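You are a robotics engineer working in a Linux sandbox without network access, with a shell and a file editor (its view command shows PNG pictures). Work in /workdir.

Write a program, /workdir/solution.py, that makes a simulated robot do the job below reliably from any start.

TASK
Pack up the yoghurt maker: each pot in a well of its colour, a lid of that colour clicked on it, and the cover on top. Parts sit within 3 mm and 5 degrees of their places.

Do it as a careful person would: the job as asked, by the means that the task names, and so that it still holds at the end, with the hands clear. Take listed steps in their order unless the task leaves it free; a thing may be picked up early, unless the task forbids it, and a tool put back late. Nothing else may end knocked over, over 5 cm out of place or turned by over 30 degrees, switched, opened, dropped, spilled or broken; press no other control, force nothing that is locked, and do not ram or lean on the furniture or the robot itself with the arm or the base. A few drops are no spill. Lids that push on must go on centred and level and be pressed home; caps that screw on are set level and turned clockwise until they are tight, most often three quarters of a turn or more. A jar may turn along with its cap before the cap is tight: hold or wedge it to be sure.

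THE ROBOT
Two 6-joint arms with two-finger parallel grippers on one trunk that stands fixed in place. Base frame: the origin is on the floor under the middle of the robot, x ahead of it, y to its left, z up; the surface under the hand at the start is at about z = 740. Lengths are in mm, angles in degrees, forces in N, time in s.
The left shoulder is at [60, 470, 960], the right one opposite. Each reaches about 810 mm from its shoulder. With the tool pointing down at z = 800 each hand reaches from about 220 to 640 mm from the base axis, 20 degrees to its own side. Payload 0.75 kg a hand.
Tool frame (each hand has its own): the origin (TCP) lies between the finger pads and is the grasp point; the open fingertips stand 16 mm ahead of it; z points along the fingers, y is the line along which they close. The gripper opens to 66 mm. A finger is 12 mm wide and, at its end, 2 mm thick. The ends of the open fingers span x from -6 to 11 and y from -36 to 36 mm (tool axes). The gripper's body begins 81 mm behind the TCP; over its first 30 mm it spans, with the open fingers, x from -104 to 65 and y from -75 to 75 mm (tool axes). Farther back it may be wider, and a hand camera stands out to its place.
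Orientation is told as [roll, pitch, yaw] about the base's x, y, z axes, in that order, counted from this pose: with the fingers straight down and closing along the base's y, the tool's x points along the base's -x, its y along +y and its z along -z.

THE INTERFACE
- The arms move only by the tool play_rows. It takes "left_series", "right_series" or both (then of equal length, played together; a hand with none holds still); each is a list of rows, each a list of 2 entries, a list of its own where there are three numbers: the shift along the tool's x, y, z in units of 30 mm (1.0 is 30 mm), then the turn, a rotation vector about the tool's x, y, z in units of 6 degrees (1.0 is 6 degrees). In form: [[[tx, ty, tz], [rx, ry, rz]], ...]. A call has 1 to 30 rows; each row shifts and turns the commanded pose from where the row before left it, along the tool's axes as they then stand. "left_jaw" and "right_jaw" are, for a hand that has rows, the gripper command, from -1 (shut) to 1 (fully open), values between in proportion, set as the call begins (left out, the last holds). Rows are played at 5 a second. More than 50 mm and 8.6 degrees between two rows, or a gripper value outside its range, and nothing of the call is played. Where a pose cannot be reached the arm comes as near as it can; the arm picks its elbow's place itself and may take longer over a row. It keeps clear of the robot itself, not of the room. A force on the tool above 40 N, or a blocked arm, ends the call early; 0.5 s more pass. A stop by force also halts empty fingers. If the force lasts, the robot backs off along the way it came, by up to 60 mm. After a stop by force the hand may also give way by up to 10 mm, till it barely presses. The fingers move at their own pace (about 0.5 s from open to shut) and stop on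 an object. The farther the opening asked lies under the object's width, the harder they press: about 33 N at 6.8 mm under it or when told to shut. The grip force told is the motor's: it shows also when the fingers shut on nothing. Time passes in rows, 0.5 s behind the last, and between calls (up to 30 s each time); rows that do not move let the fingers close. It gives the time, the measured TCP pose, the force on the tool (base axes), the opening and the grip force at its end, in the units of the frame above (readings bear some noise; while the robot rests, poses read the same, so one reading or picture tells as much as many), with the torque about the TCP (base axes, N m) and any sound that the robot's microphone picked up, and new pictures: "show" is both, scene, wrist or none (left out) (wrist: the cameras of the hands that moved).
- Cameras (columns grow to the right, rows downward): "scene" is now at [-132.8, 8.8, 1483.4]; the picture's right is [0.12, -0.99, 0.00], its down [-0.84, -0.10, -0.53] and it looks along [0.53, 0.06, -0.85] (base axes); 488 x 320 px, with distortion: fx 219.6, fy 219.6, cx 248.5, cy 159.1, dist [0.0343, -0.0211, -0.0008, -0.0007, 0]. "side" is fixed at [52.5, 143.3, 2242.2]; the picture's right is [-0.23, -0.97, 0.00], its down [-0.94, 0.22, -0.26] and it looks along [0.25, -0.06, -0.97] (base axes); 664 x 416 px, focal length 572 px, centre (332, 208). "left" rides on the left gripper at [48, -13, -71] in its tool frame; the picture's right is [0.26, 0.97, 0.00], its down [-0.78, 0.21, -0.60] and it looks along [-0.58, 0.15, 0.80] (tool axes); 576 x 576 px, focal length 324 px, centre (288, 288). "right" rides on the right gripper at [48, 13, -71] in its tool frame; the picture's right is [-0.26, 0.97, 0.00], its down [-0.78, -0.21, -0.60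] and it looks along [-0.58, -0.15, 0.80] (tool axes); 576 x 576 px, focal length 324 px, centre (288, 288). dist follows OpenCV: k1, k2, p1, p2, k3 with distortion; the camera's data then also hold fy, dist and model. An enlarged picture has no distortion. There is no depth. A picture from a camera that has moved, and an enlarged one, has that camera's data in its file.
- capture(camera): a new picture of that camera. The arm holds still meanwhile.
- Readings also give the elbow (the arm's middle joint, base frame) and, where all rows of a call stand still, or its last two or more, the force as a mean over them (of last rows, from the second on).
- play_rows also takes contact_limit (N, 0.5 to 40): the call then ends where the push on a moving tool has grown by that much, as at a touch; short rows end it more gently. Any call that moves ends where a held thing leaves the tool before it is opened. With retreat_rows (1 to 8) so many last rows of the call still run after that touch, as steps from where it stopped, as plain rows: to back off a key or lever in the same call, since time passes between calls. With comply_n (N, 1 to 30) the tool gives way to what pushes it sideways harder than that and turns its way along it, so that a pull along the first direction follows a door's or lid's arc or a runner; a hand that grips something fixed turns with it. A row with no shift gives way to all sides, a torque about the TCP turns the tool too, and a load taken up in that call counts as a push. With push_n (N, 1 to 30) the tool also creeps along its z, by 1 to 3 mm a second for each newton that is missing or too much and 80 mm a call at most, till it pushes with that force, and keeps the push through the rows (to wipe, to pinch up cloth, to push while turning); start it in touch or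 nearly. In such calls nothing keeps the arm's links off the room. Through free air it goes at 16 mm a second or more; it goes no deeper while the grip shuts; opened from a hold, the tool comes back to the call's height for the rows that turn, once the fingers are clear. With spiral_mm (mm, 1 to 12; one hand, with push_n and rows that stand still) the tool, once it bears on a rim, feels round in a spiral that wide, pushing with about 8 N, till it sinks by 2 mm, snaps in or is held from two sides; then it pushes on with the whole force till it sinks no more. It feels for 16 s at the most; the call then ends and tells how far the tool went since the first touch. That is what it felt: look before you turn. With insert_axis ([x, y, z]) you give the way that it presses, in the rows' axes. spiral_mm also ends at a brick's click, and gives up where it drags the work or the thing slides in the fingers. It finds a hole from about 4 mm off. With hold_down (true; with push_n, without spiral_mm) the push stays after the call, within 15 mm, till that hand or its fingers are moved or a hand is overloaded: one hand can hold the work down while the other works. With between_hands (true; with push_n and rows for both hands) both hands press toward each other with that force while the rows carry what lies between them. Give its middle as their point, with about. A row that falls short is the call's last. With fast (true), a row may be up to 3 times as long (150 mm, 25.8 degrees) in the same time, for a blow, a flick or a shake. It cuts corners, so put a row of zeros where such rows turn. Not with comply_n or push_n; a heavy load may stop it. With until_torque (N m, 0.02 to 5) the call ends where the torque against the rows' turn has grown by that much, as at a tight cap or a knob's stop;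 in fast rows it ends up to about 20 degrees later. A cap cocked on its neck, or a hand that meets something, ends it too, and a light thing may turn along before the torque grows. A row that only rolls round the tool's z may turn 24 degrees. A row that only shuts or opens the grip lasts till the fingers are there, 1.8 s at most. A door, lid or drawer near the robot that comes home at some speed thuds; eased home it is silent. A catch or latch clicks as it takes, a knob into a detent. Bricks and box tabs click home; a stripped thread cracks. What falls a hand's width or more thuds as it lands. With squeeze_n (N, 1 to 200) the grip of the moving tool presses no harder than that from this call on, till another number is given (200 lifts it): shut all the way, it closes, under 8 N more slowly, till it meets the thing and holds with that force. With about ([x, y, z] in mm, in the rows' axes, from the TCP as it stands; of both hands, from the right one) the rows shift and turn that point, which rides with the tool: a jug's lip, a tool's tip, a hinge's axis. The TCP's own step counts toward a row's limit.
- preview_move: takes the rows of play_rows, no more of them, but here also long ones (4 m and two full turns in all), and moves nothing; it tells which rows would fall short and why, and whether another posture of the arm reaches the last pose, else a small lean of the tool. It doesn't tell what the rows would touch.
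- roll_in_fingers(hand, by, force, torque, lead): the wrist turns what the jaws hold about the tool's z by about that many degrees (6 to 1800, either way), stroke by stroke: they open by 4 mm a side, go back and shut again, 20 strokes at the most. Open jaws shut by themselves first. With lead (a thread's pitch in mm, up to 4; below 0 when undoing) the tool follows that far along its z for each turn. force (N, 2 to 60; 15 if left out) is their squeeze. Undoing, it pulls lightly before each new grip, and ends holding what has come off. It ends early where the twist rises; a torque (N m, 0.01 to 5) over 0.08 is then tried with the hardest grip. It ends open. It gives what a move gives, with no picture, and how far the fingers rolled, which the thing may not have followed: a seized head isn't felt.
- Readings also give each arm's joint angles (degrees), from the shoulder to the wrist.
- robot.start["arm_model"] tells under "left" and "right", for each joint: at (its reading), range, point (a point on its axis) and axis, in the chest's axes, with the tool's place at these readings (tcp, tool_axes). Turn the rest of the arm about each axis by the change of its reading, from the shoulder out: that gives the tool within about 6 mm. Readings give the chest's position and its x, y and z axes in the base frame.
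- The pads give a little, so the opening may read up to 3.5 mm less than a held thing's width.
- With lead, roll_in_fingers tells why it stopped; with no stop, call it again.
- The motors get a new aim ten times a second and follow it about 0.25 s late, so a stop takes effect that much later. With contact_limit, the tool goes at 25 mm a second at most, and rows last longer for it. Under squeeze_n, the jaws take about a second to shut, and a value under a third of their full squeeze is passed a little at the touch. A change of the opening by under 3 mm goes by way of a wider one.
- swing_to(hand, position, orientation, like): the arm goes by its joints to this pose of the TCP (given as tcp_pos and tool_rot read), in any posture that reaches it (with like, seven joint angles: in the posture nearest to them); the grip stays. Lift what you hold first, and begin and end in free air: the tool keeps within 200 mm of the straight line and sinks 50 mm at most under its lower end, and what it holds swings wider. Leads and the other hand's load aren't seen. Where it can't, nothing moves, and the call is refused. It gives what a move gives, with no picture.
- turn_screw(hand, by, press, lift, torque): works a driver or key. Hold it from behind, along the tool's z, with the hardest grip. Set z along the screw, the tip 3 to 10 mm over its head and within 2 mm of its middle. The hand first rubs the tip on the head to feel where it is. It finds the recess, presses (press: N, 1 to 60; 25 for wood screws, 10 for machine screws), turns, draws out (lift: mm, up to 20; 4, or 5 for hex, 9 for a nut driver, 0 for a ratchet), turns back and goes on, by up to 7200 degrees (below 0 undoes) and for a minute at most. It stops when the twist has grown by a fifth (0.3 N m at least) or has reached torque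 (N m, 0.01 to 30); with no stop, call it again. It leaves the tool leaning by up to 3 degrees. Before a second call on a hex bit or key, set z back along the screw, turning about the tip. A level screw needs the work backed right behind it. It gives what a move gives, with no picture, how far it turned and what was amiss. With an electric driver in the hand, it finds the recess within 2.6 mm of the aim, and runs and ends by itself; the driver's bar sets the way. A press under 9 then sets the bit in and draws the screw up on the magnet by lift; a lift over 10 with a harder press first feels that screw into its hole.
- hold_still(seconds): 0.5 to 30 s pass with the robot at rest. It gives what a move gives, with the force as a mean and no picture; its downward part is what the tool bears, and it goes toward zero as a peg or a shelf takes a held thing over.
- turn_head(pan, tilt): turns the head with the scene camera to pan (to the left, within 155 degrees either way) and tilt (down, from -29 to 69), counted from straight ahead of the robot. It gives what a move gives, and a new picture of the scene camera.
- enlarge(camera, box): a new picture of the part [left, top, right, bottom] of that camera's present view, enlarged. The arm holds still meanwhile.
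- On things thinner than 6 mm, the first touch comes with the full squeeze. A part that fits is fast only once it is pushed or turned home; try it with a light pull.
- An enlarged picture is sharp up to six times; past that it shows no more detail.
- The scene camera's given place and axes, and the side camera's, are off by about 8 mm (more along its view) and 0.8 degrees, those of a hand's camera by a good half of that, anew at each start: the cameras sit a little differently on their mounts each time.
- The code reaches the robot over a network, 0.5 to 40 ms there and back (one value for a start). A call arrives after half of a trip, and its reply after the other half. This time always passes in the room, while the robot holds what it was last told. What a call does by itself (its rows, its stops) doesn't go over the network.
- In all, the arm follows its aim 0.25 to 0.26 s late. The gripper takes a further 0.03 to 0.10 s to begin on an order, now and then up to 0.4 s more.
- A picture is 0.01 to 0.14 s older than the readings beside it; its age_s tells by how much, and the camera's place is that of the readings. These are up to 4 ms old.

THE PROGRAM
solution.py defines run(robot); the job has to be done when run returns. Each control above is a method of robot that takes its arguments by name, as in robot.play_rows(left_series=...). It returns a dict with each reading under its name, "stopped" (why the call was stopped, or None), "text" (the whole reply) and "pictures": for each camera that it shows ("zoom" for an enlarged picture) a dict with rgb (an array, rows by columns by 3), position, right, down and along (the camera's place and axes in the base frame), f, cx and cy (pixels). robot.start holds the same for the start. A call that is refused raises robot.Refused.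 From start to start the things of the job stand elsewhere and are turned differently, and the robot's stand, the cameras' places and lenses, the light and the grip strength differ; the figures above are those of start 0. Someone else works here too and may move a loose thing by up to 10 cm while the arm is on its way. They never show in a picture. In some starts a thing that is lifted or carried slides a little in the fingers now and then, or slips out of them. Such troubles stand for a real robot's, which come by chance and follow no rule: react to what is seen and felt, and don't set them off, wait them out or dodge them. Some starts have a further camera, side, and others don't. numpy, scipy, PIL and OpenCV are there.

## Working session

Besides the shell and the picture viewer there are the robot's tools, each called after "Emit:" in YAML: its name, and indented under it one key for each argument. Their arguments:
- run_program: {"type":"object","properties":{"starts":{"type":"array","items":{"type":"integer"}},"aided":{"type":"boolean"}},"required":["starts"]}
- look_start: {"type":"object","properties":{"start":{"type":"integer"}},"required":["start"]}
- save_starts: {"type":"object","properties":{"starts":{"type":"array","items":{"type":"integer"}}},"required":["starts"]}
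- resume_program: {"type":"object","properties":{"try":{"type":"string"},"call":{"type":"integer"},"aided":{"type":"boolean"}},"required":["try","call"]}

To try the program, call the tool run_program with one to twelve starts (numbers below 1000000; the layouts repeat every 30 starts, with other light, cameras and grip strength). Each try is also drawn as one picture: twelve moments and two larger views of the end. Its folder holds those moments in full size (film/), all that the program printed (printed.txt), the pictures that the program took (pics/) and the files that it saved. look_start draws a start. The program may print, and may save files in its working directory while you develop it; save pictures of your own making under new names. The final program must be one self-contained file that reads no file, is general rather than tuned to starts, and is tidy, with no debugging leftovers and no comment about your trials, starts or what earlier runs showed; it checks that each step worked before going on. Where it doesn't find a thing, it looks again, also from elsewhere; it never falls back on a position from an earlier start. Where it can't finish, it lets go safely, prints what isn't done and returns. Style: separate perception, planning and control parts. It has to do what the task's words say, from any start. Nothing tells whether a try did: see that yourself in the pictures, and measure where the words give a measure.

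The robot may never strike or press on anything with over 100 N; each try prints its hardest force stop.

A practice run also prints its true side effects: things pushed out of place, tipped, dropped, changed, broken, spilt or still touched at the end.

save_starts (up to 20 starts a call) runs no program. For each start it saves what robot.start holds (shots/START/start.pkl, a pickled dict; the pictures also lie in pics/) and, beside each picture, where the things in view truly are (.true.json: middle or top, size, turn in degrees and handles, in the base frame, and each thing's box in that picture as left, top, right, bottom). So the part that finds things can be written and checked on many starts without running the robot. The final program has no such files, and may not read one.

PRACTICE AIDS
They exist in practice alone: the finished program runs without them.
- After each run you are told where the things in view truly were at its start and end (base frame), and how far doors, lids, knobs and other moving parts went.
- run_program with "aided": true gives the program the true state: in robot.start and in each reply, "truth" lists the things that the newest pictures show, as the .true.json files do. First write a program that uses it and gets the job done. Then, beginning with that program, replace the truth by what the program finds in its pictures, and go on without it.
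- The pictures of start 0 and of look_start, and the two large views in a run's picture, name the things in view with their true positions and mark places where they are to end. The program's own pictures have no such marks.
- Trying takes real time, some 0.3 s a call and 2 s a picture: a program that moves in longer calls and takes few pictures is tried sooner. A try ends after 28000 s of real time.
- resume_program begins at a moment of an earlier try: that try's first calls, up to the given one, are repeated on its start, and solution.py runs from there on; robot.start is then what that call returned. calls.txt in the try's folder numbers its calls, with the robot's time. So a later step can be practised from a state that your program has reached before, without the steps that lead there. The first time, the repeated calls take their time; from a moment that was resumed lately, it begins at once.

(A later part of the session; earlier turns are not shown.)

```bash
cd /workdir && cat src/a_geometry.py src/b_shapes.py
```

```text
"""Packs up the yoghurt maker: pots into wells of their colour, lids clicked on, cover on top.

Parts: geometry, perception, calibration, planning, control, and the job that ties them together.
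Lengths are in mm. Poses are 4x4 matrices. Joint angles and planning angles are in degrees.
"""
from collections import namedtuple
from copy import copy
from dataclasses import dataclass
from itertools import islice

import cv2
import numpy as np
from scipy.ndimage import gaussian_filter1d
from scipy.optimize import least_squares, lsq_linear
from scipy.sparse import csr_matrix
from scipy.sparse.csgraph import dijkstra
from scipy.spatial import ConvexHull, KDTree
from scipy.spatial.transform import Rotation

# ======================================================================================
# Geometry
# ======================================================================================

UP = np.array([0.0, 0.0, 1.0])
FINGERS_DOWN = np.diag([-1.0, 1.0, -1.0])


def rot(axis, degrees):
    """Rotation matrix, or a stack of them, about axis 0, 1 or 2."""
    angle = np.radians(np.asarray(degrees, float))
    i, j = (axis + 1) % 3, (axis + 2) % 3
    matrix = np.zeros(angle.shape + (3, 3))
    matrix[..., axis, axis] = 1
    matrix[..., i, i] = matrix[..., j, j] = np.cos(angle)
    matrix[..., j, i] = np.sin(angle)
    matrix[..., i, j] = -np.sin(angle)
    return matrix


def frame(rotation=np.eye(3), position=(0, 0, 0)):
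    rotation, position = np.asarray(rotation, float), np.asarray(position, float)
    pose = np.zeros(np.broadcast_shapes(rotation.shape[:-2], position.shape[:-1]) + (4, 4))
    pose[..., :3, :3] = rotation
    pose[..., :3, 3] = position
    pose[..., 3, 3] = 1
    return pose


def inverse(pose):
    return np.linalg.inv(pose)


def apply(pose, points):
    """Points (n x 3) carried by a pose or by a stack of poses."""
    points = np.asarray(points, float)
    shift = pose[..., :3, 3] if points.ndim == 1 else pose[..., None, :3, 3]
    return points @ np.swapaxes(pose[..., :3, :3], -1, -2) + shift


def shifted(pose, shift):
    return frame(pose[..., :3, :3], pose[..., :3, 3] + shift)


def swung(pose, rotation, point):
    """The pose turned about one of its own points."""
    return pose @ frame(rotation, point - rotation @ point)


def twist_to_pose(twist):
    """A twist is a rotation vector in degrees followed by a shift."""
    return frame(cv2.Rodrigues(np.radians(twist[:3]))[0], twist[3:])


def pose_to_twist(pose):
    return np.r_[Rotation.from_matrix(pose[:3, :3]).as_rotvec(degrees=True), pose[:3, 3]]


def norm(vectors):
    return np.linalg.norm(vectors, axis=-1)


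def unit(vectors):
    return vectors / (norm(vectors)[..., None] + 1e-12)


def angle_between(a, b):
    return float(np.degrees(np.arccos(np.clip(unit(a) @ unit(b), -1, 1))))


def turn_onto(a, b):
    """The least rotation that takes direction a to direction b."""
    return cv2.Rodrigues(unit(np.cross(a, b)) * np.radians(angle_between(a, b)))[0]


def heading_of(vector):
    return np.degrees(np.arctan2(vector[..., 1], vector[..., 0]))


def grid(*axes):
    return np.stack(np.meshgrid(*axes, indexing="ij"), axis=-1).reshape(-1, len(axes)).astype(float)


def spokes(count):
    angle = np.linspace(0, 2 * np.pi, count, endpoint=False)
    return np.c_[np.cos(angle), np.sin(angle), np.zeros(count)]


def outline(points):
    """The sides of the points' convex outline on the table, each as its outward normal and offset."""
    return ConvexHull(points[:, :2]).equations


def beyond(sides, points):
    """How far each point lies outside an outline; negative inside."""
    return (points[..., :2] @ sides[:, :2].T + sides[:, 2]).max(-1)


def resampled(path, stations, at):
    """A path given at stations, read off at other values."""
    return np.stack([np.interp(at, stations, column) for column in np.transpose(path)], axis=-1)


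class Kinematics:
    """Closed-form kinematics of one arm, with its dimensions taken from the robot's own model."""

    def __init__(self, start, side):
        model = start["arm_model"][side]
        point = np.array(model["point"])
        upper_arm = point[3] - point[1]
        self.sign = np.sign(model["axis"][0][2])
        self.shoulder = point[1] + np.round(start["chest position"])
        self.upper = norm(upper_arm)
        self.fore = norm(point[5] - point[3])
        self.hand = norm(model["tcp"] - point[5])
        ahead = upper_arm @ rot(2, self.sign * model["at"][0])[:, 0]
        self.crank = np.degrees(np.arctan2(ahead, upper_arm[2])) - model["at"][1]
        self.limits = np.delete(np.array(model["range"]), 2, axis=0)

    def forward(self, q):
        q = np.moveaxis(np.asarray(q, float), -1, 0)
        waist = rot(2, self.sign * q[0])
        forearm = waist @ rot(1, q[1] + q[2])
        tool = forearm @ rot(2, self.sign * q[3]) @ rot(1, q[4]) @ rot(2, self.sign * q[5])
        elbow = self.shoulder + (waist @ rot(1, q[1] + self.crank))[..., 2] * self.upper
        return frame(tool, elbow + forearm[..., 2] * self.fore + tool[..., 2] * self.hand)

    def wrist(self, pose):
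        """The wrist's centre, counted from the shoulder."""
        return pose[..., :3, 3] - pose[..., :3, 2] * self.hand - self.shoulder

    def inverse(self, pose):
        wrist = self.wrist(pose)
        cosine = (norm(wrist) ** 2 - self.upper ** 2 - self.fore ** 2) / (2 * self.upper * self.fore)
        bend = np.arccos(np.clip(cosine, -1, 1))
        lean = (np.arctan2(norm(wrist[..., :2]), wrist[..., 2])
                - np.arctan2(self.fore * np.sin(bend), self.upper + self.fore * np.cos(bend)))
        waist, lean, bend = heading_of(wrist), np.degrees(lean), np.degrees(bend)
        rest = np.swapaxes(rot(2, waist) @ rot(1, lean + bend), -1, -2) @ pose[..., :3, :3]
        return np.stack([self.sign * waist, lean - self.crank, bend + self.crank,
                         self.sign * heading_of(rest[..., 2]),
                         np.degrees(np.arccos(np.clip(rest[..., 2, 2], -1, 1))),
                         self.sign * heading_of(rest[..., 2, :] * [-1, 1, 1])], axis=-1)

    def bearing(self, point):
        return heading_of(np.asarray(point)[..., :2] - self.shoulder[:2])


# ======================================================================================
# Shapes. Each part's frame stands in the middle of its underside, z up.
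# ======================================================================================

COLOURS = ("red", "yellow", "blue")
RED, YELLOW, BLUE, WHITE, DARK = range(5)
TABLE_Z = 740.0
STAND_FRONT, STAND_TOP = 198.0, 850.0  # the robot's own stand, with a margin

POT_RADIUS, POT_HEIGHT, POT_SHOULDER = 27.0, 69.0, 60.0
NECK_RADIUS, MOUTH_RADIUS, NECK_CHAMFER = 24.2, 20.5, 1.2
LID_RADIUS, LID_HEIGHT, LID_ROUNDING = 28.5, 14.5, 0.8
LID_SEAT_Z = 60.5
BASE_SIZE = np.array([244.0, 186.0, 54.0])
DECK_Z, RING_Z, WELL_FLOOR_Z, SLEEVE_Z = 45.7, 47.3, 21.5, 20.0
RING_RADIUS, WELL_RADIUS = 33.0, 28.45
WELLS = np.array([[70.0, 39, 0], [0, 39, 0], [-70, 39, 0], [70, -39, 0], [0, -39, 0], [-70, -39, 0]])
WELL_COLOURS = (YELLOW, RED, BLUE, BLUE, YELLOW, RED)
COVER_SIZE = np.array([234.0, 176.0, 64.2])
HANDLE_SIZE, HANDLE_ROUNDING = np.array([49.7, 13.8, 19.8]), 2.9
GRAZING = 0.15  # a face that is turned less than this toward the eye shows no colour of its own
BOARD_SIZE = np.array([290.0, 290.0, 8.0])
OPEN_GAP, FINGERTIP_Z = 66.0, 16.08
GRIP_POINT = np.array([2.5, 0, 8])  # the middle of the pads, in the tool frame


class Cylinder(namedtuple("Cylinder", "radius bottom top")):
    def distance(self, points):
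        return distance_outside(np.stack([norm(points[..., :2]) - self.radius,
                                          np.maximum(self.bottom - points[..., 2], points[..., 2] - self.top)], -1))

    def hides(self, points, eye, margin):
        ray = points - eye
        rise = np.where(abs(ray[:, 2]) < 1e-6, 1e-6, ray[:, 2])
        enter, leave = np.sort([(self.bottom - margin - eye[2]) / rise, (self.top + margin - eye[2]) / rise], axis=0)
        enter, leave = np.maximum(enter, 0), np.minimum(leave, 1)
        nearest = np.clip(-(ray[:, :2] @ eye[:2]) / ((ray[:, :2] ** 2).sum(1) + 1e-9), enter, leave)
        return (enter < leave) & (norm(eye[:2] + ray[:, :2] * nearest[:, None]) < self.radius + margin)

    def edge_points(self):
        return np.vstack([spokes(16) * self.radius + z * UP for z in (self.bottom, self.top)])


class Box(namedtuple("Box", "low high")):
    @classmethod
    def standing(cls, size, z=0.0):
        return cls(size * [-0.5, -0.5, 0] + z * UP, size * [0.5, 0.5, 1] + z * UP)

    def distance(self, points):
        return distance_outside(np.maximum(self.low - points, points - self.high))

    def hides(self, points, eye, margin):
        ray = points - eye
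        ray = np.where(abs(ray) < 1e-6, 1e-6, ray)
        enter, leave = np.sort([(self.low - margin - eye) / ray, (self.high + margin - eye) / ray], axis=0)
        return np.maximum(enter.max(1), 0) < np.minimum(leave.min(1), 1)

    def edge_points(self):
        points = grid(*np.linspace(self.low, self.high, 9).T)
        return points[((points == self.low) | (points == self.high)).sum(1) > 1]


def distance_outside(excess):
    return norm(np.maximum(excess, 0)) + np.minimum(excess.max(-1), 0)


def finger_section(gap, back):
    """Lowest and highest corner of a finger's cross-section, this far back from its tip."""
    taper = min(back, 60)
    return (np.array([-1.3 - 0.343 * taper, gap / 2, FINGERTIP_Z - back]),
            np.array([7.9 + 0.171 * taper, gap / 2 + 2.8 + 0.522 * taper, FINGERTIP_Z - back]))


def hand_points(gap):
    """Points on the fingers, the gripper's body and its camera, in the tool frame."""
    sections = (finger_section(gap, back) for back in (0, 6, 12, 19, 27, 38, 55, 75))
    finger = np.vstack([grid(np.linspace(low[0], high[0], 3), [low[1], high[1]], [low[2]]) for low, high in sections])
    body = [grid([-30, 0, 30], np.linspace(-75, 75, 7), [-81]), grid([-104, -80, -55], [-40, -20, 0, 20, 40], [-81]),
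            grid([-104, 65], [-32, 0, 32], [-81, -115]), grid([40, 62], [-25, 0, 25], [-66]),
            grid([-45, 45], [-40, 0, 40], [-150, -200])]
    return np.vstack([finger, finger * [1, -1, 1], *body])


def finger_boxes(gap):
    boxes = []
    for front, back in ((0, 12), (12, 27), (27, 50), (50, 95)):
        low, high = finger_section(gap, back)
        high[2] = FINGERTIP_Z - front
        boxes += [Box(low, high), Box(np.array([low[0], -high[1], low[2]]), np.array([high[0], -low[1], high[2]]))]
    return boxes


# Points on edges between one of a part's colours and something else: where each lies, the way the
# edge runs, the way that leads out of the colour, the colour, and how far the edge is trusted.
Marks = namedtuple("Marks", "point along out colour trust")


def join(many):
    return Marks(*(np.concatenate(field) for field in zip(*many)))


def choose(marks, which):
    return Marks(*(field[which] for field in marks))


def reverse(marks):
    return marks._replace(out=-marks.out)


def line_marks(points, along, out, colour):
    ones = np.ones((len(points), 1))
    return Marks(points, ones * along, ones * out, np.full(len(points), colour), ones[:, 0])


def circle_marks(radius, z, colour, count=72):
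    radial = spokes(count)
    return line_marks(radial * radius + z * UP, np.cross(UP, radial), radial, colour)


def outline_marks(profile, eye, colour):
    """Outline of a convex turned solid; the profile lists (radius, z) from the bottom up."""
    profile = np.array(profile, float)
    step = np.diff(profile, axis=0)
    normals = np.vstack([[0, -1], unit(step[:, ::-1] * [1, -1]), [0, 1]])
    found = []
    for k, (radius, z) in enumerate(profile):
        ring = circle_marks(radius, z, colour)
        below, above = (ring.out * n[0] + n[1] * UP for n in normals[k:k + 2])
        sight = eye - ring.point
        on_outline = ((below * sight).sum(1) > 0) != ((above * sight).sum(1) > 0)
        found.append(choose(ring._replace(out=below + above), on_outline))
        if k < len(step) and step[k, 0] == 0 and norm(eye[:2]) > radius:
            heights = np.arange(z + 1, z + step[k, 1], 2.5)[:, None]
            for side in (-1, 1):
                out = rot(2, heading_of(eye) + side * np.degrees(np.arccos(radius / norm(eye[:2]))))[:, 0]
                found.append(line_marks(out * radius + heights * UP, UP, out, colour))
    return join(found)


def radius_at(z, eye, points):
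    """How far from the axis the lines of sight through these points cross the height z."""
    drop = points[:, 2:] - eye[2]
    return norm((eye + (points - eye) * (z - eye[2]) / np.where(abs(drop) < 1e-6, 1e-6, drop))[:, :2])


def hole_marks(radius, bottom, top, eye, colour):
    """Outline of what shows through a round hole."""
    rims = [(circle_marks(radius, z, colour), other) for z, other in ((top, bottom), (bottom, top))]
    return join([choose(rim, radius_at(other, eye, rim.point) < radius - 0.3) for rim, other in rims])


def pot_marks(eye, colour):
    """The glossy wall mirrors its surroundings near its outline, so the neck's edges count for more.

    Seen from low down, the shoulder only mirrors the neck, and the whole mouth is in shade.
    """
    elevation = unit(eye - POT_HEIGHT * UP)[2]
    body = outline_marks([(POT_RADIUS - 1.5, 0), (POT_RADIUS, 1.5), (POT_RADIUS, POT_SHOULDER)], eye, colour)
    body = choose(body, ~Cylinder(NECK_RADIUS, POT_SHOULDER + 1, POT_HEIGHT - 1).hides(body.point, eye, 1))
    body = body._replace(trust=np.where(body.point[:, 2] < POT_SHOULDER, 0.03 if elevation > 0.3 else 0.3, 1.0))
    if elevation < 0.12:
        rim = circle_marks(POT_RADIUS, POT_SHOULDER, colour)
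        facing = ((rim.out * (eye - rim.point)).sum(1) > 5) & (eye[2] > POT_SHOULDER)
        return join([body, choose(rim._replace(out=0 * rim.out + UP), facing)])
    neck = outline_marks([(NECK_RADIUS, POT_SHOULDER), (NECK_RADIUS, POT_HEIGHT - NECK_CHAMFER),
                          (NECK_RADIUS - NECK_CHAMFER, POT_HEIGHT)], eye, colour)
    neck = choose(neck, radius_at(POT_SHOULDER, eye, neck.point) < POT_RADIUS - 1)
    mouth = (hole_marks(MOUTH_RADIUS, POT_SHOULDER, POT_HEIGHT, eye, WHITE) if elevation > 0.3
             else circle_marks(MOUTH_RADIUS, POT_HEIGHT, WHITE))
    return join([body, reverse(neck), reverse(mouth)])


def lid_marks(eye, colour):
    arc = np.radians([0, 30, 60, 90])
    corner = np.c_[LID_RADIUS - LID_ROUNDING * (1 - np.cos(arc)), LID_HEIGHT - LID_ROUNDING * (1 - np.sin(arc))]
    return outline_marks([(LID_RADIUS, 0), *corner], eye, colour)


def base_marks(eye, _):
    found = []
    for well, colour in zip(WELLS, WELL_COLOURS):
        ring = join([outline_marks([(RING_RADIUS, DECK_Z), (RING_RADIUS, RING_Z)], eye - well, colour),
                     reverse(hole_marks(WELL_RADIUS, SLEEVE_Z, RING_Z, eye - well, colour))])
        found.append(ring._replace(point=ring.point + well))
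    return join(found)


def cover_marks(eye, colour):
    """Outline of the cover's handle, a box with rounded edges, less the faces that only mirror their surroundings."""
    middle = (COVER_SIZE[2] + HANDLE_SIZE[2] / 2) * UP
    half, axes, found = HANDLE_SIZE / 2 - HANDLE_ROUNDING, np.eye(3), []
    for k in range(3):
        run = np.linspace(-half[k], half[k], int(half[k]) + 6)[:, None] * axes[k]
        for a, b in ((s * axes[k - 1], t * axes[k - 2]) for s in (-1, 1) for t in (-1, 1)):
            core = middle + (a + b) * half
            hidden, shown = sorted((a, b), key=lambda face: unit(eye - middle) @ face)
            least, most = (unit(eye - middle - face * HANDLE_SIZE / 2) @ face for face in (hidden, shown))
            if least < GRAZING < most:
                out = unit(np.cross(axes[k], eye - core))
                out = out * np.sign(out @ hidden)
                marks = line_marks(core + run + out * HANDLE_ROUNDING, axes[k], out, colour)
                found.append(marks._replace(trust=marks.trust * np.clip(min(most - GRAZING, GRAZING - least) / 0.2, 0.1, 1)))
    return join(found)


def finger_marks(_, colour):
    """The outline of the open fingers as the hand's camera sees it, in the tool frame."""
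    half, back, found = OPEN_GAP / 2, np.linspace(2, 32, 30)[:, None], []
    for mirror in ([1, 1, 1], [1, -1, 1]):
        for start, along, run, out in (([7.91, half + 2.8], [0.171, 0.522, -1], back, [0, 1, 1]),
                                       ([-1.26, half - 0.22], [-0.343, 0.09, -1], back, [-1, -1, 0]),
                                       ([0.5, half], [1, 0, 0], back[::2] / 6, [0, -1, 1])):
            points = np.r_[start, FINGERTIP_Z] + run * along
            found.append(line_marks(points * mirror, np.multiply(along, mirror), np.multiply(out, mirror), colour))
    return join(found)


Shape = namedtuple("Shape", "marks height solids")
SHAPES = {
    "pot": Shape(pot_marks, POT_HEIGHT,
                 [Cylinder(POT_RADIUS, 0, POT_SHOULDER), Cylinder(NECK_RADIUS, POT_SHOULDER, POT_HEIGHT)]),
    "lid": Shape(lid_marks, LID_HEIGHT, [Cylinder(LID_RADIUS, 0, LID_HEIGHT)]),
    "base": Shape(base_marks, RING_Z, [Box.standing(BASE_SIZE)]),
    "cover": Shape(cover_marks, COVER_SIZE[2] + HANDLE_SIZE[2],
                   [Box.standing(COVER_SIZE), Box.standing(HANDLE_SIZE, COVER_SIZE[2])]),
    "fingers": Shape(finger_marks, 0, []),
}
```

```bash
cd /workdir && cat src/c_percep.py
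```

```text
# ======================================================================================
# Perception: pictures, and parts fitted to their edges
# ======================================================================================

HUES = np.array([[0.62, -0.21], [0.48, 0.115], [-0.52, 0.02]])
WORK_AREA = np.array([[210.0, -700], [820, 1000]])
OVERHEAD_MM = 1.25


class Sighting(namedtuple("Sighting", "pose weight shown support")):
    """A fitted pose, its weight matrix, the share of the edges open to view, and the share of these found."""

    @property
    def merit(self):
        return self.support * self.shown ** 0.3


def sample(image, pixels):
    flat = pixels.reshape(-1, pixels.shape[-2], 2).astype(np.float32)
    values = cv2.remap(image, flat, None, cv2.INTER_LINEAR, borderMode=cv2.BORDER_REPLICATE)
    return values.reshape(pixels.shape[:-1] + image.shape[2:])


def chroma(rgb, floor):
    total = rgb.sum(-1) + floor
    return (rgb[..., 0] - rgb[..., 2]) / total, (rgb[..., 1] - (rgb[..., 0] + rgb[..., 2]) / 2) / total


def falling(lines):
    return (lines[:, 4:-12] - lines[:, 12:-4] + lines[:, 6:-10] - lines[:, 10:-6]) / 2


def told_pose(picture):
    axes = np.array([picture["right"], picture["down"], picture["along"]]).T
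    return frame(Rotation.from_matrix(axes).as_matrix(), picture["position"])


class Lens:
    """A pinhole camera at a pose."""

    def __init__(self, picture, pose):
        self.pose, self.focal = pose, picture["f"]
        self.centre = np.array([picture["cx"], picture["cy"]]) - 0.5
        self.size = np.array(picture["rgb"].shape[1::-1])

    @property
    def eye(self):
        return self.pose[:3, 3]

    @property
    def matrix(self):
        """Takes directions in the world to homogeneous pixels."""
        return np.c_[np.eye(3, 2) * self.focal, np.r_[self.centre, 1]] @ self.pose[:3, :3].T

    def project(self, points):
        """Pixels of points given in the camera's frame."""
        return points[..., :2] / np.maximum(points[..., 2:], 1e-3) * self.focal + self.centre

    def pixels(self, points):
        return self.project(apply(inverse(self.pose), points))

    def at_height(self, pixels, z):
        ray = np.insert((pixels - self.centre) / self.focal, 2, 1, axis=-1) @ self.pose[:3, :3].T
        return self.eye + ray * (z - self.eye[2]) / np.minimum(ray[..., 2:], -1e-3)

    def holds(self, pixels, margin=4):
        return ((pixels > margin) & (pixels < self.size - 1 - margin)).all(-1)

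    def normals(self, pose, marks):
        """Pixels of the marks of a part at this pose in the camera's frame, and the way out of each edge."""
        pixels = self.project(apply(pose, marks.point))
        along, out = (self.project(apply(pose, marks.point + 0.1 * way)) - pixels for way in (marks.along, marks.out))
        normal = unit(along[:, ::-1] * [1, -1])
        return pixels, normal * np.sign((normal * out).sum(1))[:, None]


class View(Lens):
    """A white-balanced picture with a map of how strongly each colour shows."""

    def __init__(self, picture, pose):
        super().__init__(picture, pose)
        rgb = picture["rgb"].astype(np.float32)
        self._develop(rgb / self._white(rgb))

    def with_image(self, image):
        view = copy(self)
        view._develop(image)
        return view

    def _develop(self, image):
        self.image, smooth = image, cv2.GaussianBlur(image, (0, 0), 0.7)
        warm, green = chroma(smooth, 0.12)
        self.maps = []
        for hue in HUES:
            way = unit(hue).astype(np.float32)
            along, across = warm * way[0] + green * way[1], abs(green * way[0] - warm * way[1])
            strength = np.clip((along / float(norm(hue)) - 0.15) / 0.5, 0, 1)
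            self.maps.append(strength * np.clip((0.3 * along + 0.02 - across) / 0.04, 0, 1))
        palest, brightest = smooth.min(2), smooth.max(2)
        self.maps.append(np.log(palest + 0.04) / 1.8)
        self.maps.append(np.clip((0.45 - brightest) / 0.3, 0, 1))
        self.green = (green > 0.05) & (abs(warm) < 0.15) & (brightest > 0.2)

    @staticmethod
    def _white(rgb):
        pixels = rgb[::3, ::3].reshape(-1, 3)
        warm, green = chroma(pixels, 1)
        grey = pixels[(abs(warm - 0.03) < 0.2) & (abs(green) < 0.035) & (pixels.sum(1) > 90)]
        if len(grey) < 0.01 * len(pixels):
            return np.float32(np.percentile(pixels, 95) + 1)
        return np.median(grey[grey.sum(1) >= np.median(grey.sum(1))], axis=0)

    def edges(self, kind, pixels, normals, colours, reach):
        """Seeks along each normal where its colour ends; gives the places and which were found.

        Gloss washes colours out, so it also counts where something paler begins, or where glare ends.
        """
        steps = np.arange(-reach - 4, reach + 4.01, 0.5)
        lines = pixels[:, None] + normals[:, None] * steps[:, None]
        level = np.zeros(lines.shape[:2], np.float32)
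        for colour in np.unique(colours):
            level[colours == colour] = sample(self.maps[colour], lines[colours == colour])
        fall = falling(level)
        if kind in ("pot", "lid"):
            paling = -falling(sample(self.maps[WHITE], lines)) * (colours != WHITE)[:, None]
            fall = np.maximum(fall, 0.45 * np.tanh(paling / 0.1))
        if kind in ("lid", "cover"):
            dimming = falling(sample(self.image, lines)).max(2) * (sample(self.maps[DARK], lines[:, 14:-2]) < 0.5)
            fall = np.maximum(fall, 0.45 * np.tanh(dimming / 0.3))
        best = np.argmax(fall * np.exp(-0.5 * (steps[8:-8] / (1.2 * reach)) ** 2), axis=1)
        offset, span = steps[8:-8][best], np.arange(-2.5, 2.51, 0.5)
        for _ in range(2):
            rgb = sample(self.image, pixels[:, None] + normals[:, None] * (offset[:, None] + span)[..., None])
            inside, outside = rgb[:, :2].mean(1, keepdims=True), rgb[:, -2:].mean(1, keepdims=True)
            contrast = inside - outside
            share = np.clip(((rgb - outside) * contrast).sum(2) / ((contrast ** 2).sum(2) + 1e-6), 0, 1)
            offset = offset + np.clip((share[:, 1:] + share[:, :-1]).sum(1) / 4 - 2.5, -1.5, 1.5)
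        found = pixels + normals * offset[:, None]
        return found, (fall[np.arange(len(best)), best] > 0.33) & self.holds(found)


def overhead(pictures, pose):
    """Joins pictures taken from one pose into a view of the work area that looks straight down."""
    eye = pose[:3, 3]
    width, height = (np.ptp(WORK_AREA, axis=0)[::-1] / OVERHEAD_MM + 120).astype(int)
    centre = np.array([width, height]) / 2 - (eye[:2] - WORK_AREA.mean(0))[::-1] / OVERHEAD_MM
    total = np.full((height, width, 4), 1e-6, np.float32)
    joined = {"rgb": total, "f": (eye[2] - TABLE_Z) / OVERHEAD_MM, "cx": centre[0], "cy": centre[1]}
    down = Lens(joined, frame([[0, -1, 0], [-1, 0, 0], [0, 0, -1]], eye))
    for picture in pictures:
        lens = Lens(picture, pose @ inverse(told_pose(pictures[0])) @ told_pose(picture))
        across, along = (np.clip(np.minimum(np.arange(n), np.arange(n)[::-1]), 0, 20) for n in lens.size)
        weighted = np.float32(np.insert(picture["rgb"], 3, 1, axis=2) * np.minimum.outer(along, across)[..., None])
        total += cv2.warpPerspective(weighted, down.matrix @ inverse(lens.matrix), (width, height))
    return View({**joined, "rgb": total[..., :3] / (total[..., 3:] + 1e-3)}, down.pose)


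def marks_in_view(lens, kind, colour, pose, hidden):
    """The marks that a camera can see of a part at this pose in its frame, and the trust in all of them."""
    marks = SHAPES[kind].marks(inverse(pose)[:3, 3], colour)
    points = apply(pose, marks.point)
    shows = lens.holds(lens.project(points)) & (points[:, 2] > 20)
    if hidden and shows.any():
        shows &= ~hidden(apply(lens.pose, points), lens.eye)
    return choose(marks, shows), marks.trust.sum()


def fit(view, kind, colour, guess, spread, reach, hidden=None):
    """Fits a part's edges to a view, from a guessed pose in the world.

    spread is the guess's uncertainty as a twist about the part's top, reach how far to seek (mm),
    and hidden(points, eye) tells which points of the world other things hide.
    """
    height = SHAPES[kind].height
    start = pose = inverse(view.pose) @ guess
    about_top = np.eye(6)
    about_top[3, 1], about_top[4, 0] = np.radians([height, -height])
    prior = about_top.T @ np.diag(1 / np.asarray(spread, float) ** 2) @ about_top
    scale = view.focal / max(apply(pose, height * UP)[2], 40)
    reach, last = max(reach * scale, 4), False
    while not last:
        last, reach = reach <= 3, max(round(reach), 3)
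        marks, whole = marks_in_view(view, kind, colour, pose, hidden)
        if len(marks.point) < 12:
            return Sighting(guess, None, 0, 0)
        pixels, normals = view.normals(pose, marks)
        edges, found = view.edges(kind, pixels, normals, marks.colour, reach)
        beside = np.where(found[:, None], edges, pixels) + np.where(marks.colour == WHITE, -2, 4)[:, None] * normals
        clear = sample(view.maps[DARK], beside) < 0.85
        shown = marks.trust[clear].sum()
        points, trust, edges, normals = (field[found & clear] for field in (marks.point, marks.trust, edges, normals))
        if len(points) < 12:
            return Sighting(guess, None, shown / whole, 0)
        noise = np.hypot(0.3, 0.1 * scale) * np.sqrt(max(1, len(points) / 25))
        for _ in range(5):
            seen = apply(pose, points)
            miss = ((view.project(seen) - edges) * normals).sum(1)
            slope = np.c_[normals, -(normals * seen[:, :2]).sum(1) / seen[:, 2]] * view.focal / seen[:, 2:]
            slope = slope @ pose[:3, :3]
            jacobian = np.c_[np.radians(np.cross(points, slope)), slope]
            share = trust / (1 + (miss / (reach / 4)) ** 2) ** 2 / (noise * reach / 3) ** 2
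            weight = jacobian.T @ (jacobian * share[:, None])
            pull = jacobian.T @ (miss * share) + prior @ pose_to_twist(inverse(start) @ pose)
            pose = pose @ twist_to_pose(-np.linalg.solve(weight + prior, pull))
        reach *= 0.62
    matched = trust[abs(miss) < max(1.0, 0.5 * scale)].sum()
    if colour in (RED, YELLOW, BLUE):
        within = pixels + np.linspace(0.1, 0.9, 5)[:, None, None] * (pixels.mean(0) - pixels)
        matched *= min(sample(view.maps[colour], within).mean() / 0.2, 1)
    return Sighting(view.pose @ pose, weight, shown / whole, matched / shown)


def match(view, kind, colour, guess, reach, hidden=None):
    """Slides a guessed pose across the line of sight, by up to reach; gives the best score and its pose."""
    pose = inverse(view.pose) @ guess
    depth = apply(pose, SHAPES[kind].height * UP)[2]
    marks, _ = marks_in_view(view, kind, colour, pose, hidden)
    if depth < 30 or len(marks.point) < 12:
        return 0, guess
    marks = choose(marks, slice(None, None, 1 + len(marks.point) // 120))
    pixels, normals = view.normals(pose, marks)
    scale, trust = view.focal / depth, np.maximum(marks.trust, 0.5)
    band = max(1.5, 1.3 * scale)
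    steps = np.arange(-reach * scale, reach * scale + band / 2, band * 0.7)
    shifts = grid(steps, steps)[:, None]
    score = -0.03 * (norm(shifts[:, 0]) / (reach * scale)) ** 2
    for colour in np.unique(marks.colour):
        some = marks.colour == colour
        places = shifts + pixels[some]
        inside, outside = (sample(view.maps[colour], places + way * band * normals[some]) for way in (-1, 1))
        score += (np.clip(inside - outside, -1, 1) * view.holds(places, 0)) @ trust[some] / (trust.sum() + 10)
    return score.max(), shifted(guess, view.pose[:3, :3] @ np.r_[shifts[score.argmax(), 0] / scale, 0])


def align(view, kind, colour, guess, reach, hidden=None):
    return match(view, kind, colour, guess, reach, hidden)[1]


def shortlist(view, kind, colour, guesses, reach, count, hidden=None):
    """The guesses that match best, aligned."""
    matches = [match(view, kind, colour, guess, reach, hidden) for guess in guesses]
    return [pose for _, pose in sorted(matches, key=lambda found: -found[0])[:count]]


def find_fingers(views, tool):
    """Fits the open fingers to the latest of their camera's views.

    A finger's face may gleam in any one picture, but the fingers keep their place while all else changes,
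    so each pixel is taken from where it is darkest, or second darkest.
    """
    images = np.sort([view.image for view in views], axis=0)[:2]
    guesses = [shifted(tool, depth * views[-1].pose[:3, 2]) for depth in range(-18, 19, 6)]
    return max((fit(view, "fingers", DARK, align(view, "fingers", DARK, guess, 14), [0.5] * 3 + [6] * 3, 3)
                for view in map(views[-1].with_image, images) for guess in guesses), key=lambda found: found.merit)


def find_base(view, hidden=None):
    """Searches an overhead view for the pattern of coloured rings."""
    step, z = 3.0, TABLE_Z + RING_Z
    xs, ys = (np.arange(low, high, step) for low, high in WORK_AREA.T)
    pixels = view.pixels(grid(xs, ys, [z])).reshape(len(xs), len(ys), 2)
    radius = norm(grid(range(-14, 15), range(-14, 15))).reshape(29, 29) * step
    ring, around = abs(radius - 30) < 3.5, abs(radius - 38.5) < 3
    kernel = (ring / ring.sum() - around / around.sum()).astype(np.float32)
    rings = [np.pad(cv2.filter2D(sample(tint, pixels), -1, kernel), 30) for tint in view.maps[:3]]
    best = (0, 0, 0)
    for yaw in range(0, 360, 3):
        starts = np.round(WELLS @ rot(2, yaw).T / step).astype(int) + 30
        score = sum(rings[colour][i:i + len(xs), j:j + len(ys)] for (i, j, _), colour in zip(starts, WELL_COLOURS))
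        best = max(best, (score.max(), score.argmax(), yaw))
    guess = frame(rot(2, best[2]), [xs[best[1] // len(ys)], ys[best[1] % len(ys)], TABLE_Z])
    return fit(view, "base", None, guess, [0.5, 0.5, 5, 8, 8, 3], 6, hidden)


def find_boards(view):
    """The green boards in an overhead view, each as a pose and a box."""
    mask = cv2.morphologyEx(view.green.astype(np.uint8), cv2.MORPH_OPEN, np.ones((5, 5)))
    mask = cv2.morphologyEx(mask, cv2.MORPH_CLOSE, np.ones((21, 21)))
    boards = []
    for outline in cv2.findContours(mask, cv2.RETR_EXTERNAL, cv2.CHAIN_APPROX_SIMPLE)[0]:
        if cv2.contourArea(outline) * OVERHEAD_MM ** 2 > 0.15 * BOARD_SIZE[:2].prod():
            points = view.at_height(outline[:, 0], TABLE_Z + BOARD_SIZE[2])
            middle, size, yaw = cv2.minAreaRect(points[:, :2].astype(np.float32))
            boards.append((frame(rot(2, yaw), [*middle, TABLE_Z]), Box.standing(np.r_[size, BOARD_SIZE[2]])))
    return boards
```

```bash
cd /workdir && sed -n 1,290p src/c_world.py
```

```text
# ======================================================================================
# Perception: the map of the table
# ======================================================================================

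STOCK = {("cover", BLUE): 1, **{(kind, colour): 2 for kind in ("pot", "lid") for colour in (RED, YELLOW, BLUE)}}
SEAT_Z = {"pot": WELL_FLOOR_Z, "lid": WELL_FLOOR_Z + LID_SEAT_Z, "cover": DECK_Z}
PATCH_Z = {"pot": 35.0, "lid": 10.0, "cover": 75.0}  # the height of the middle of a part's colour
MOVED_BY = 130.0
NEAR = 380.0  # only from nearer than this does a part's size in the picture tell its height


@dataclass(eq=False)
class Thing:
    kind: str
    colour: int
    pose: np.ndarray
    doubt: float  # how far off the pose may be, in mm
    lost: bool = False
    held: bool = False
    packed: bool = False

    def __str__(self):
        return f"{COLOURS[self.colour]} {self.kind}" if self.kind in ("pot", "lid") else self.kind

    @property
    def solids(self):
        return [(self.pose, solid) for solid in SHAPES[self.kind].solids]

    @property
    def opaque(self):
        return self.solids[self.kind == "cover":]

    @property
    def points(self):
        return apply(self.pose, edge_points(self.kind))

    @property
    def middle(self):
        return apply(self.pose, SHAPES[self.kind].height / 2 * UP)

    @property
    def fallen(self):
        return tilt_of(self.pose) > 45

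    @property
    def clicked(self):
        return self.packed and self.kind == "lid"

    def lose(self):
        self.lost, self.held, self.packed = True, False, False


def edge_points(kind):
    return np.vstack([solid.edge_points() for solid in SHAPES[kind].solids])


def top_of(kind, pose):
    return apply(pose, SHAPES[kind].height * UP)


def tilt_of(pose):
    return angle_between(pose[:3, 2], UP)


def levelled(kind, pose):
    """The pose set upright, or squarely upside down, about the part's top."""
    axis = UP if pose[2, 2] > 0 else -UP
    return frame(turn_onto(pose[:3, 2], axis) @ pose[:3, :3], top_of(kind, pose) - SHAPES[kind].height * axis)


def resting(kind, rotation, place):
    """The pose of a part, turned this way, whose middle is above a place and whose lowest point is level with it."""
    pose = frame(rotation, place - rotation[:, 2] * SHAPES[kind].height / 2)
    return shifted(pose, (place[2] - apply(pose, edge_points(kind))[:, 2].min()) * UP)


def overturned(kind):
    """The change of pose that puts a part upside down and leaves its outline as it is."""
    return frame(rot(0, 180), SHAPES[kind].solids[0].top * UP)


def attitudes(kind):
    """The ways in which a fallen part may lie, apart from those that look alike."""
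    if kind == "cover":
        return [rot(2, yaw) @ rot(0, roll) @ rot(1, pitch) for yaw in range(0, 180, 15)
                for roll, pitch in ((0, 0), (-18, 0), (18, 0), (0, -15), (0, 15))]
    tilts = np.arange(0, 181 if kind == "pot" else 91, 18)
    return [rot(2, yaw) @ rot(1, tilt) for tilt in tilts
            for yaw in np.linspace(0, 360, 1 + int(19 * np.sin(np.radians(tilt))), endpoint=False)]


def squared(kind, pose):
    """A part's pose in the tool frame once the closing fingers have centred and squared it."""
    up, across = unit(pose[:3, 2] * [1, 0, 1]), np.array([0, 1, 0])
    return frame(np.c_[np.cross(across, up), across, up], top_of(kind, pose) * [1, 0, 1] - SHAPES[kind].height * up)


def sight_load(view, load, tool, grip):
    """Looks for a part in the fingers, where it may have slid or swung about their closing line."""
    kind, colour, held = load.kind, load.colour, tool @ inverse(grip)
    kept = fit(view, kind, colour, held, [0.3, 2, 0.2, 3, 0.5, 3], 2.5)
    if kept.support > (0.8 if kind == "lid" else 0.65):
        return kept

    def credit(sighting):
        """Poses far apart may show much the same outline, so the lesser change is preferred."""
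        change = pose_to_twist(inverse(held) @ sighting.pose)
        return sighting.merit - 0.005 * norm(change[:3]) - 0.01 * norm(change[3:])

    guesses = [swung(tool, rot(1, swing), GRIP_POINT) @ frame(position=slide * UP) @ inverse(grip)
               for swing in (0, -10, 10, -20, 20, -35, 35) for slide in (0, 8, 16, 24)]
    guesses = [held, *shortlist(view, kind, colour, guesses, 12, 6)]
    moved = max((fit(view, kind, colour, tool @ squared(kind, inverse(tool) @ guess), [3, 5, 0.2, 5, 2, 5], reach)
                 for guess in guesses for reach in (1.5, 3)), key=credit)
    return moved if credit(moved) > credit(kept) + 0.05 else kept


def right_way_round(view, lid, hidden):
    """A lid's outline is the same either way up, but its open side shows a bright rim round a shaded hollow."""
    eye = apply(inverse(lid), view.eye) - LID_HEIGHT / 2 * UP
    sees_top = eye[2] > 0
    rings = np.array([apply(lid, spokes(36) * (LID_RADIUS - inset) + LID_HEIGHT * sees_top * UP) for inset in (2.1, 6.2)])
    pixels = view.pixels(rings)
    shows = view.holds(pixels).all(0) & ~hidden(rings[0], view.eye) & ~hidden(rings[1], view.eye)
    if shows.sum() < 12 or abs(unit(eye)[2]) < 0.45 or norm(eye) > 300:
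        return lid
    rim, within = np.log(sample(view.image, pixels).sum(-1) + 0.05)[:, shows]
    contrast = np.median(rim - within)
    return lid @ overturned("lid") if (contrast > 0.3 if sees_top else contrast < 0.1) else lid


def glimpsed(thing, sighting):
    """Whether the little that a load leaves to be seen of the base's rings is enough to tell a small shift."""
    shift = norm(apply(sighting.pose, WELLS) - apply(thing.pose, WELLS)).max()
    return thing.kind == "base" and sighting.shown > 0.025 and sighting.support > 0.65 and shift < 8


def hider(solids):
    """Makes a test of which points these solids, each with its pose, hide from an eye."""
    solids = [(inverse(pose), solid) for pose, solid in solids]

    def hidden(points, eye):
        result = np.zeros(len(points), bool)
        for to_local, solid in solids:
            result |= solid.hides(apply(to_local, points), apply(to_local, eye), 2.5)
        return result

    return hidden


def distance_to(solids, points):
    """The distance of each point from the nearest of these solids."""
    nearest = np.full(points.shape[:-1], 1e3)
    for pose, solid in solids:
        nearest = np.minimum(nearest, solid.distance(apply(inverse(pose), points)))
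    return nearest


class World:
    """Where the things are."""

    def __init__(self):
        self.base, self.things, self.boards = None, [], []
        self.vacant = []  # kinds and places that a close look proved wrong; they are less readily believed again
        self.table = outline(grid(*WORK_AREA.T))

    def others(self, *without):
        return [thing for thing in [self.base, *self.things] if thing not in without]

    def solids(self, *without):
        return [solid for thing in self.others(*without) for solid in thing.solids]

    def ground(self, points):
        """Height of the table or board under each point."""
        on_board = distance_to(self.boards, points * [1, 1, 0] + (TABLE_Z + 1) * UP) < 0
        return TABLE_Z + BOARD_SIZE[2] * on_board

    def relief(self, points, margin, without):
        """Height of the tallest thing that may be within a margin of each point."""
        heights = np.where(points[..., 0] < STAND_FRONT, STAND_TOP, TABLE_Z)
        bodies = [(thing.points, 1.5 * thing.doubt) for thing in self.others(without)]
        for body, slack in bodies + [(apply(pose, box.edge_points()), 0) for pose, box in self.boards]:
            heights = np.maximum(heights, body[:, 2].max() * (beyond(outline(body), points) < margin + slack))
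        return heights

    def overhang(self, points):
        """How far points stick out over the known table's back and ends, where walls and the leaflet may be."""
        return beyond(self.table[self.table[:, 0] > -0.9], points)

    def mark_out_table(self):
        """The table is known to reach as far as the things that stand on it."""
        self.table = outline(np.vstack([apply(pose, solid.edge_points()) for pose, solid in self.solids() + self.boards]))

    def seat(self, kind, well=None):
        return self.base.pose @ frame(position=SEAT_Z[kind] * UP + (0 if well is None else WELLS[well]))

    def mouth(self, well):
        """The seat for a lid, on the pot as it stands in its well."""
        seat = self.seat("lid", well)
        offset = (top_of("pot", self.packed("pot", well).pose) - seat[:3, 3]) * [1, 1, 0]
        return shifted(seat, unit(offset) * min(0.7 * norm(offset), WELL_RADIUS - POT_RADIUS))

    def sits(self, thing, well):
        """Whether a thing sits in its place in the base, as far as a look can tell."""
        offset = (inverse(self.seat(thing.kind, well)) @ thing.pose)[:3, 3]
        return not thing.lost and norm(offset[:2]) < 8 and abs(offset[2]) < 6 and tilt_of(thing.pose) < 6

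    def packed(self, kind, well):
        """The thing that was packed in this place, if any."""
        seat = self.seat(kind, well)[:2, 3]
        return next((thing for thing in self.things
                     if thing.kind == kind and thing.packed and norm(thing.pose[:2, 3] - seat) < 20), None)

    def open_wells(self, kind):
        """The places that still lack a part of this kind; the cover's place is None."""
        return [well for well in ([None] if kind == "cover" else range(len(WELLS))) if not self.packed(kind, well)]

    def stage(self):
        """The kind of part whose turn it is; None once all are packed."""
        return next((kind for kind in ("pot", "lid", "cover") if self.open_wells(kind)), None)

    def on_base(self, thing):
        return beyond(outline(self.base.points), thing.middle) < 0

    def rests(self, kind, poses, *without):
        """Whether a part at each of these poses would lie on something and in nothing."""
        solids = [solid for thing in self.others(*without) if not thing.lost for solid in thing.solids]
        points, middles = apply(poses, edge_points(kind)), apply(poses, SHAPES[kind].height / 2 * UP)
        above_ground = (points[..., 2] - self.ground(points)).min(-1)
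        return ((distance_to(solids, middles) > (-35 if kind == "cover" else -5)) & (above_ground > -12)
                & (np.minimum(above_ground, distance_to(solids, points).min(-1)) < 14))

    def missing(self, kind, colour):
        known = sum((thing.kind, thing.colour) == (kind, colour) and not thing.lost for thing in self.things)
        return STOCK.get((kind, colour), 0) - known

    @property
    def lacking(self):
        """How many things are nowhere to be seen."""
        return self.base.lost + sum(self.missing(*sort) for sort in STOCK)

    def vacate(self, thing):
        """Takes a thing as lost because a close look missed it."""
        self.vacant.append((thing.kind, thing.middle))
        thing.lose()

    def disproofs(self, thing):
        return sum(kind == thing.kind and norm(place - thing.middle) < 25 for kind, place in self.vacant)

    def place(self, thing, pose, doubt):
        """Notes where a thing is; what is in the base moves with it."""
        if thing is self.base:
            for content in self.things:
                if self.on_base(content) and not content.held:
                    content.pose = pose @ inverse(thing.pose) @ content.pose
        elif thing not in self.things:
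            self.things.append(thing)
        thing.pose, thing.doubt, thing.lost = pose, doubt, False


class Mapper:
    """Keeps the map up to date from one view."""

    def __init__(self, world, view, doubt_per_mm, hand=()):
        self.world, self.view, self.doubt_per_mm, self.hand = world, view, doubt_per_mm, hand
        self.confirmed = []

    def update(self, *wanted):
        """Checks the wanted and the loose things that are in view, then seeks the missing; gives those seen."""
        for thing in sorted(self.world.others(), key=lambda thing: thing.lost):
            in_view = self.view.holds(self.view.pixels(thing.middle), -150 * (thing.kind == "base"))
            if not in_view or thing.held or not (thing in wanted or (self.plain(thing.middle) and not thing.packed)):
                continue
            if thing.lost and thing.kind != "base":
                self.accept(copy(thing), self.sight(thing, 25))
            else:
                self.check(thing, thing in wanted)
        if self.world.base in wanted and self.world.base not in self.confirmed:
            self.follow_lids()
        while self.discover() and self.world.lacking:
            pass
        for kind, colour in STOCK:
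            if self.world.missing(kind, colour):
                self.seek_fallen(kind, colour)
        return self.confirmed

    def doubt(self, pose):
        return self.doubt_per_mm * norm(pose[:3, 3] - self.view.eye)

    def near(self, pose):
```

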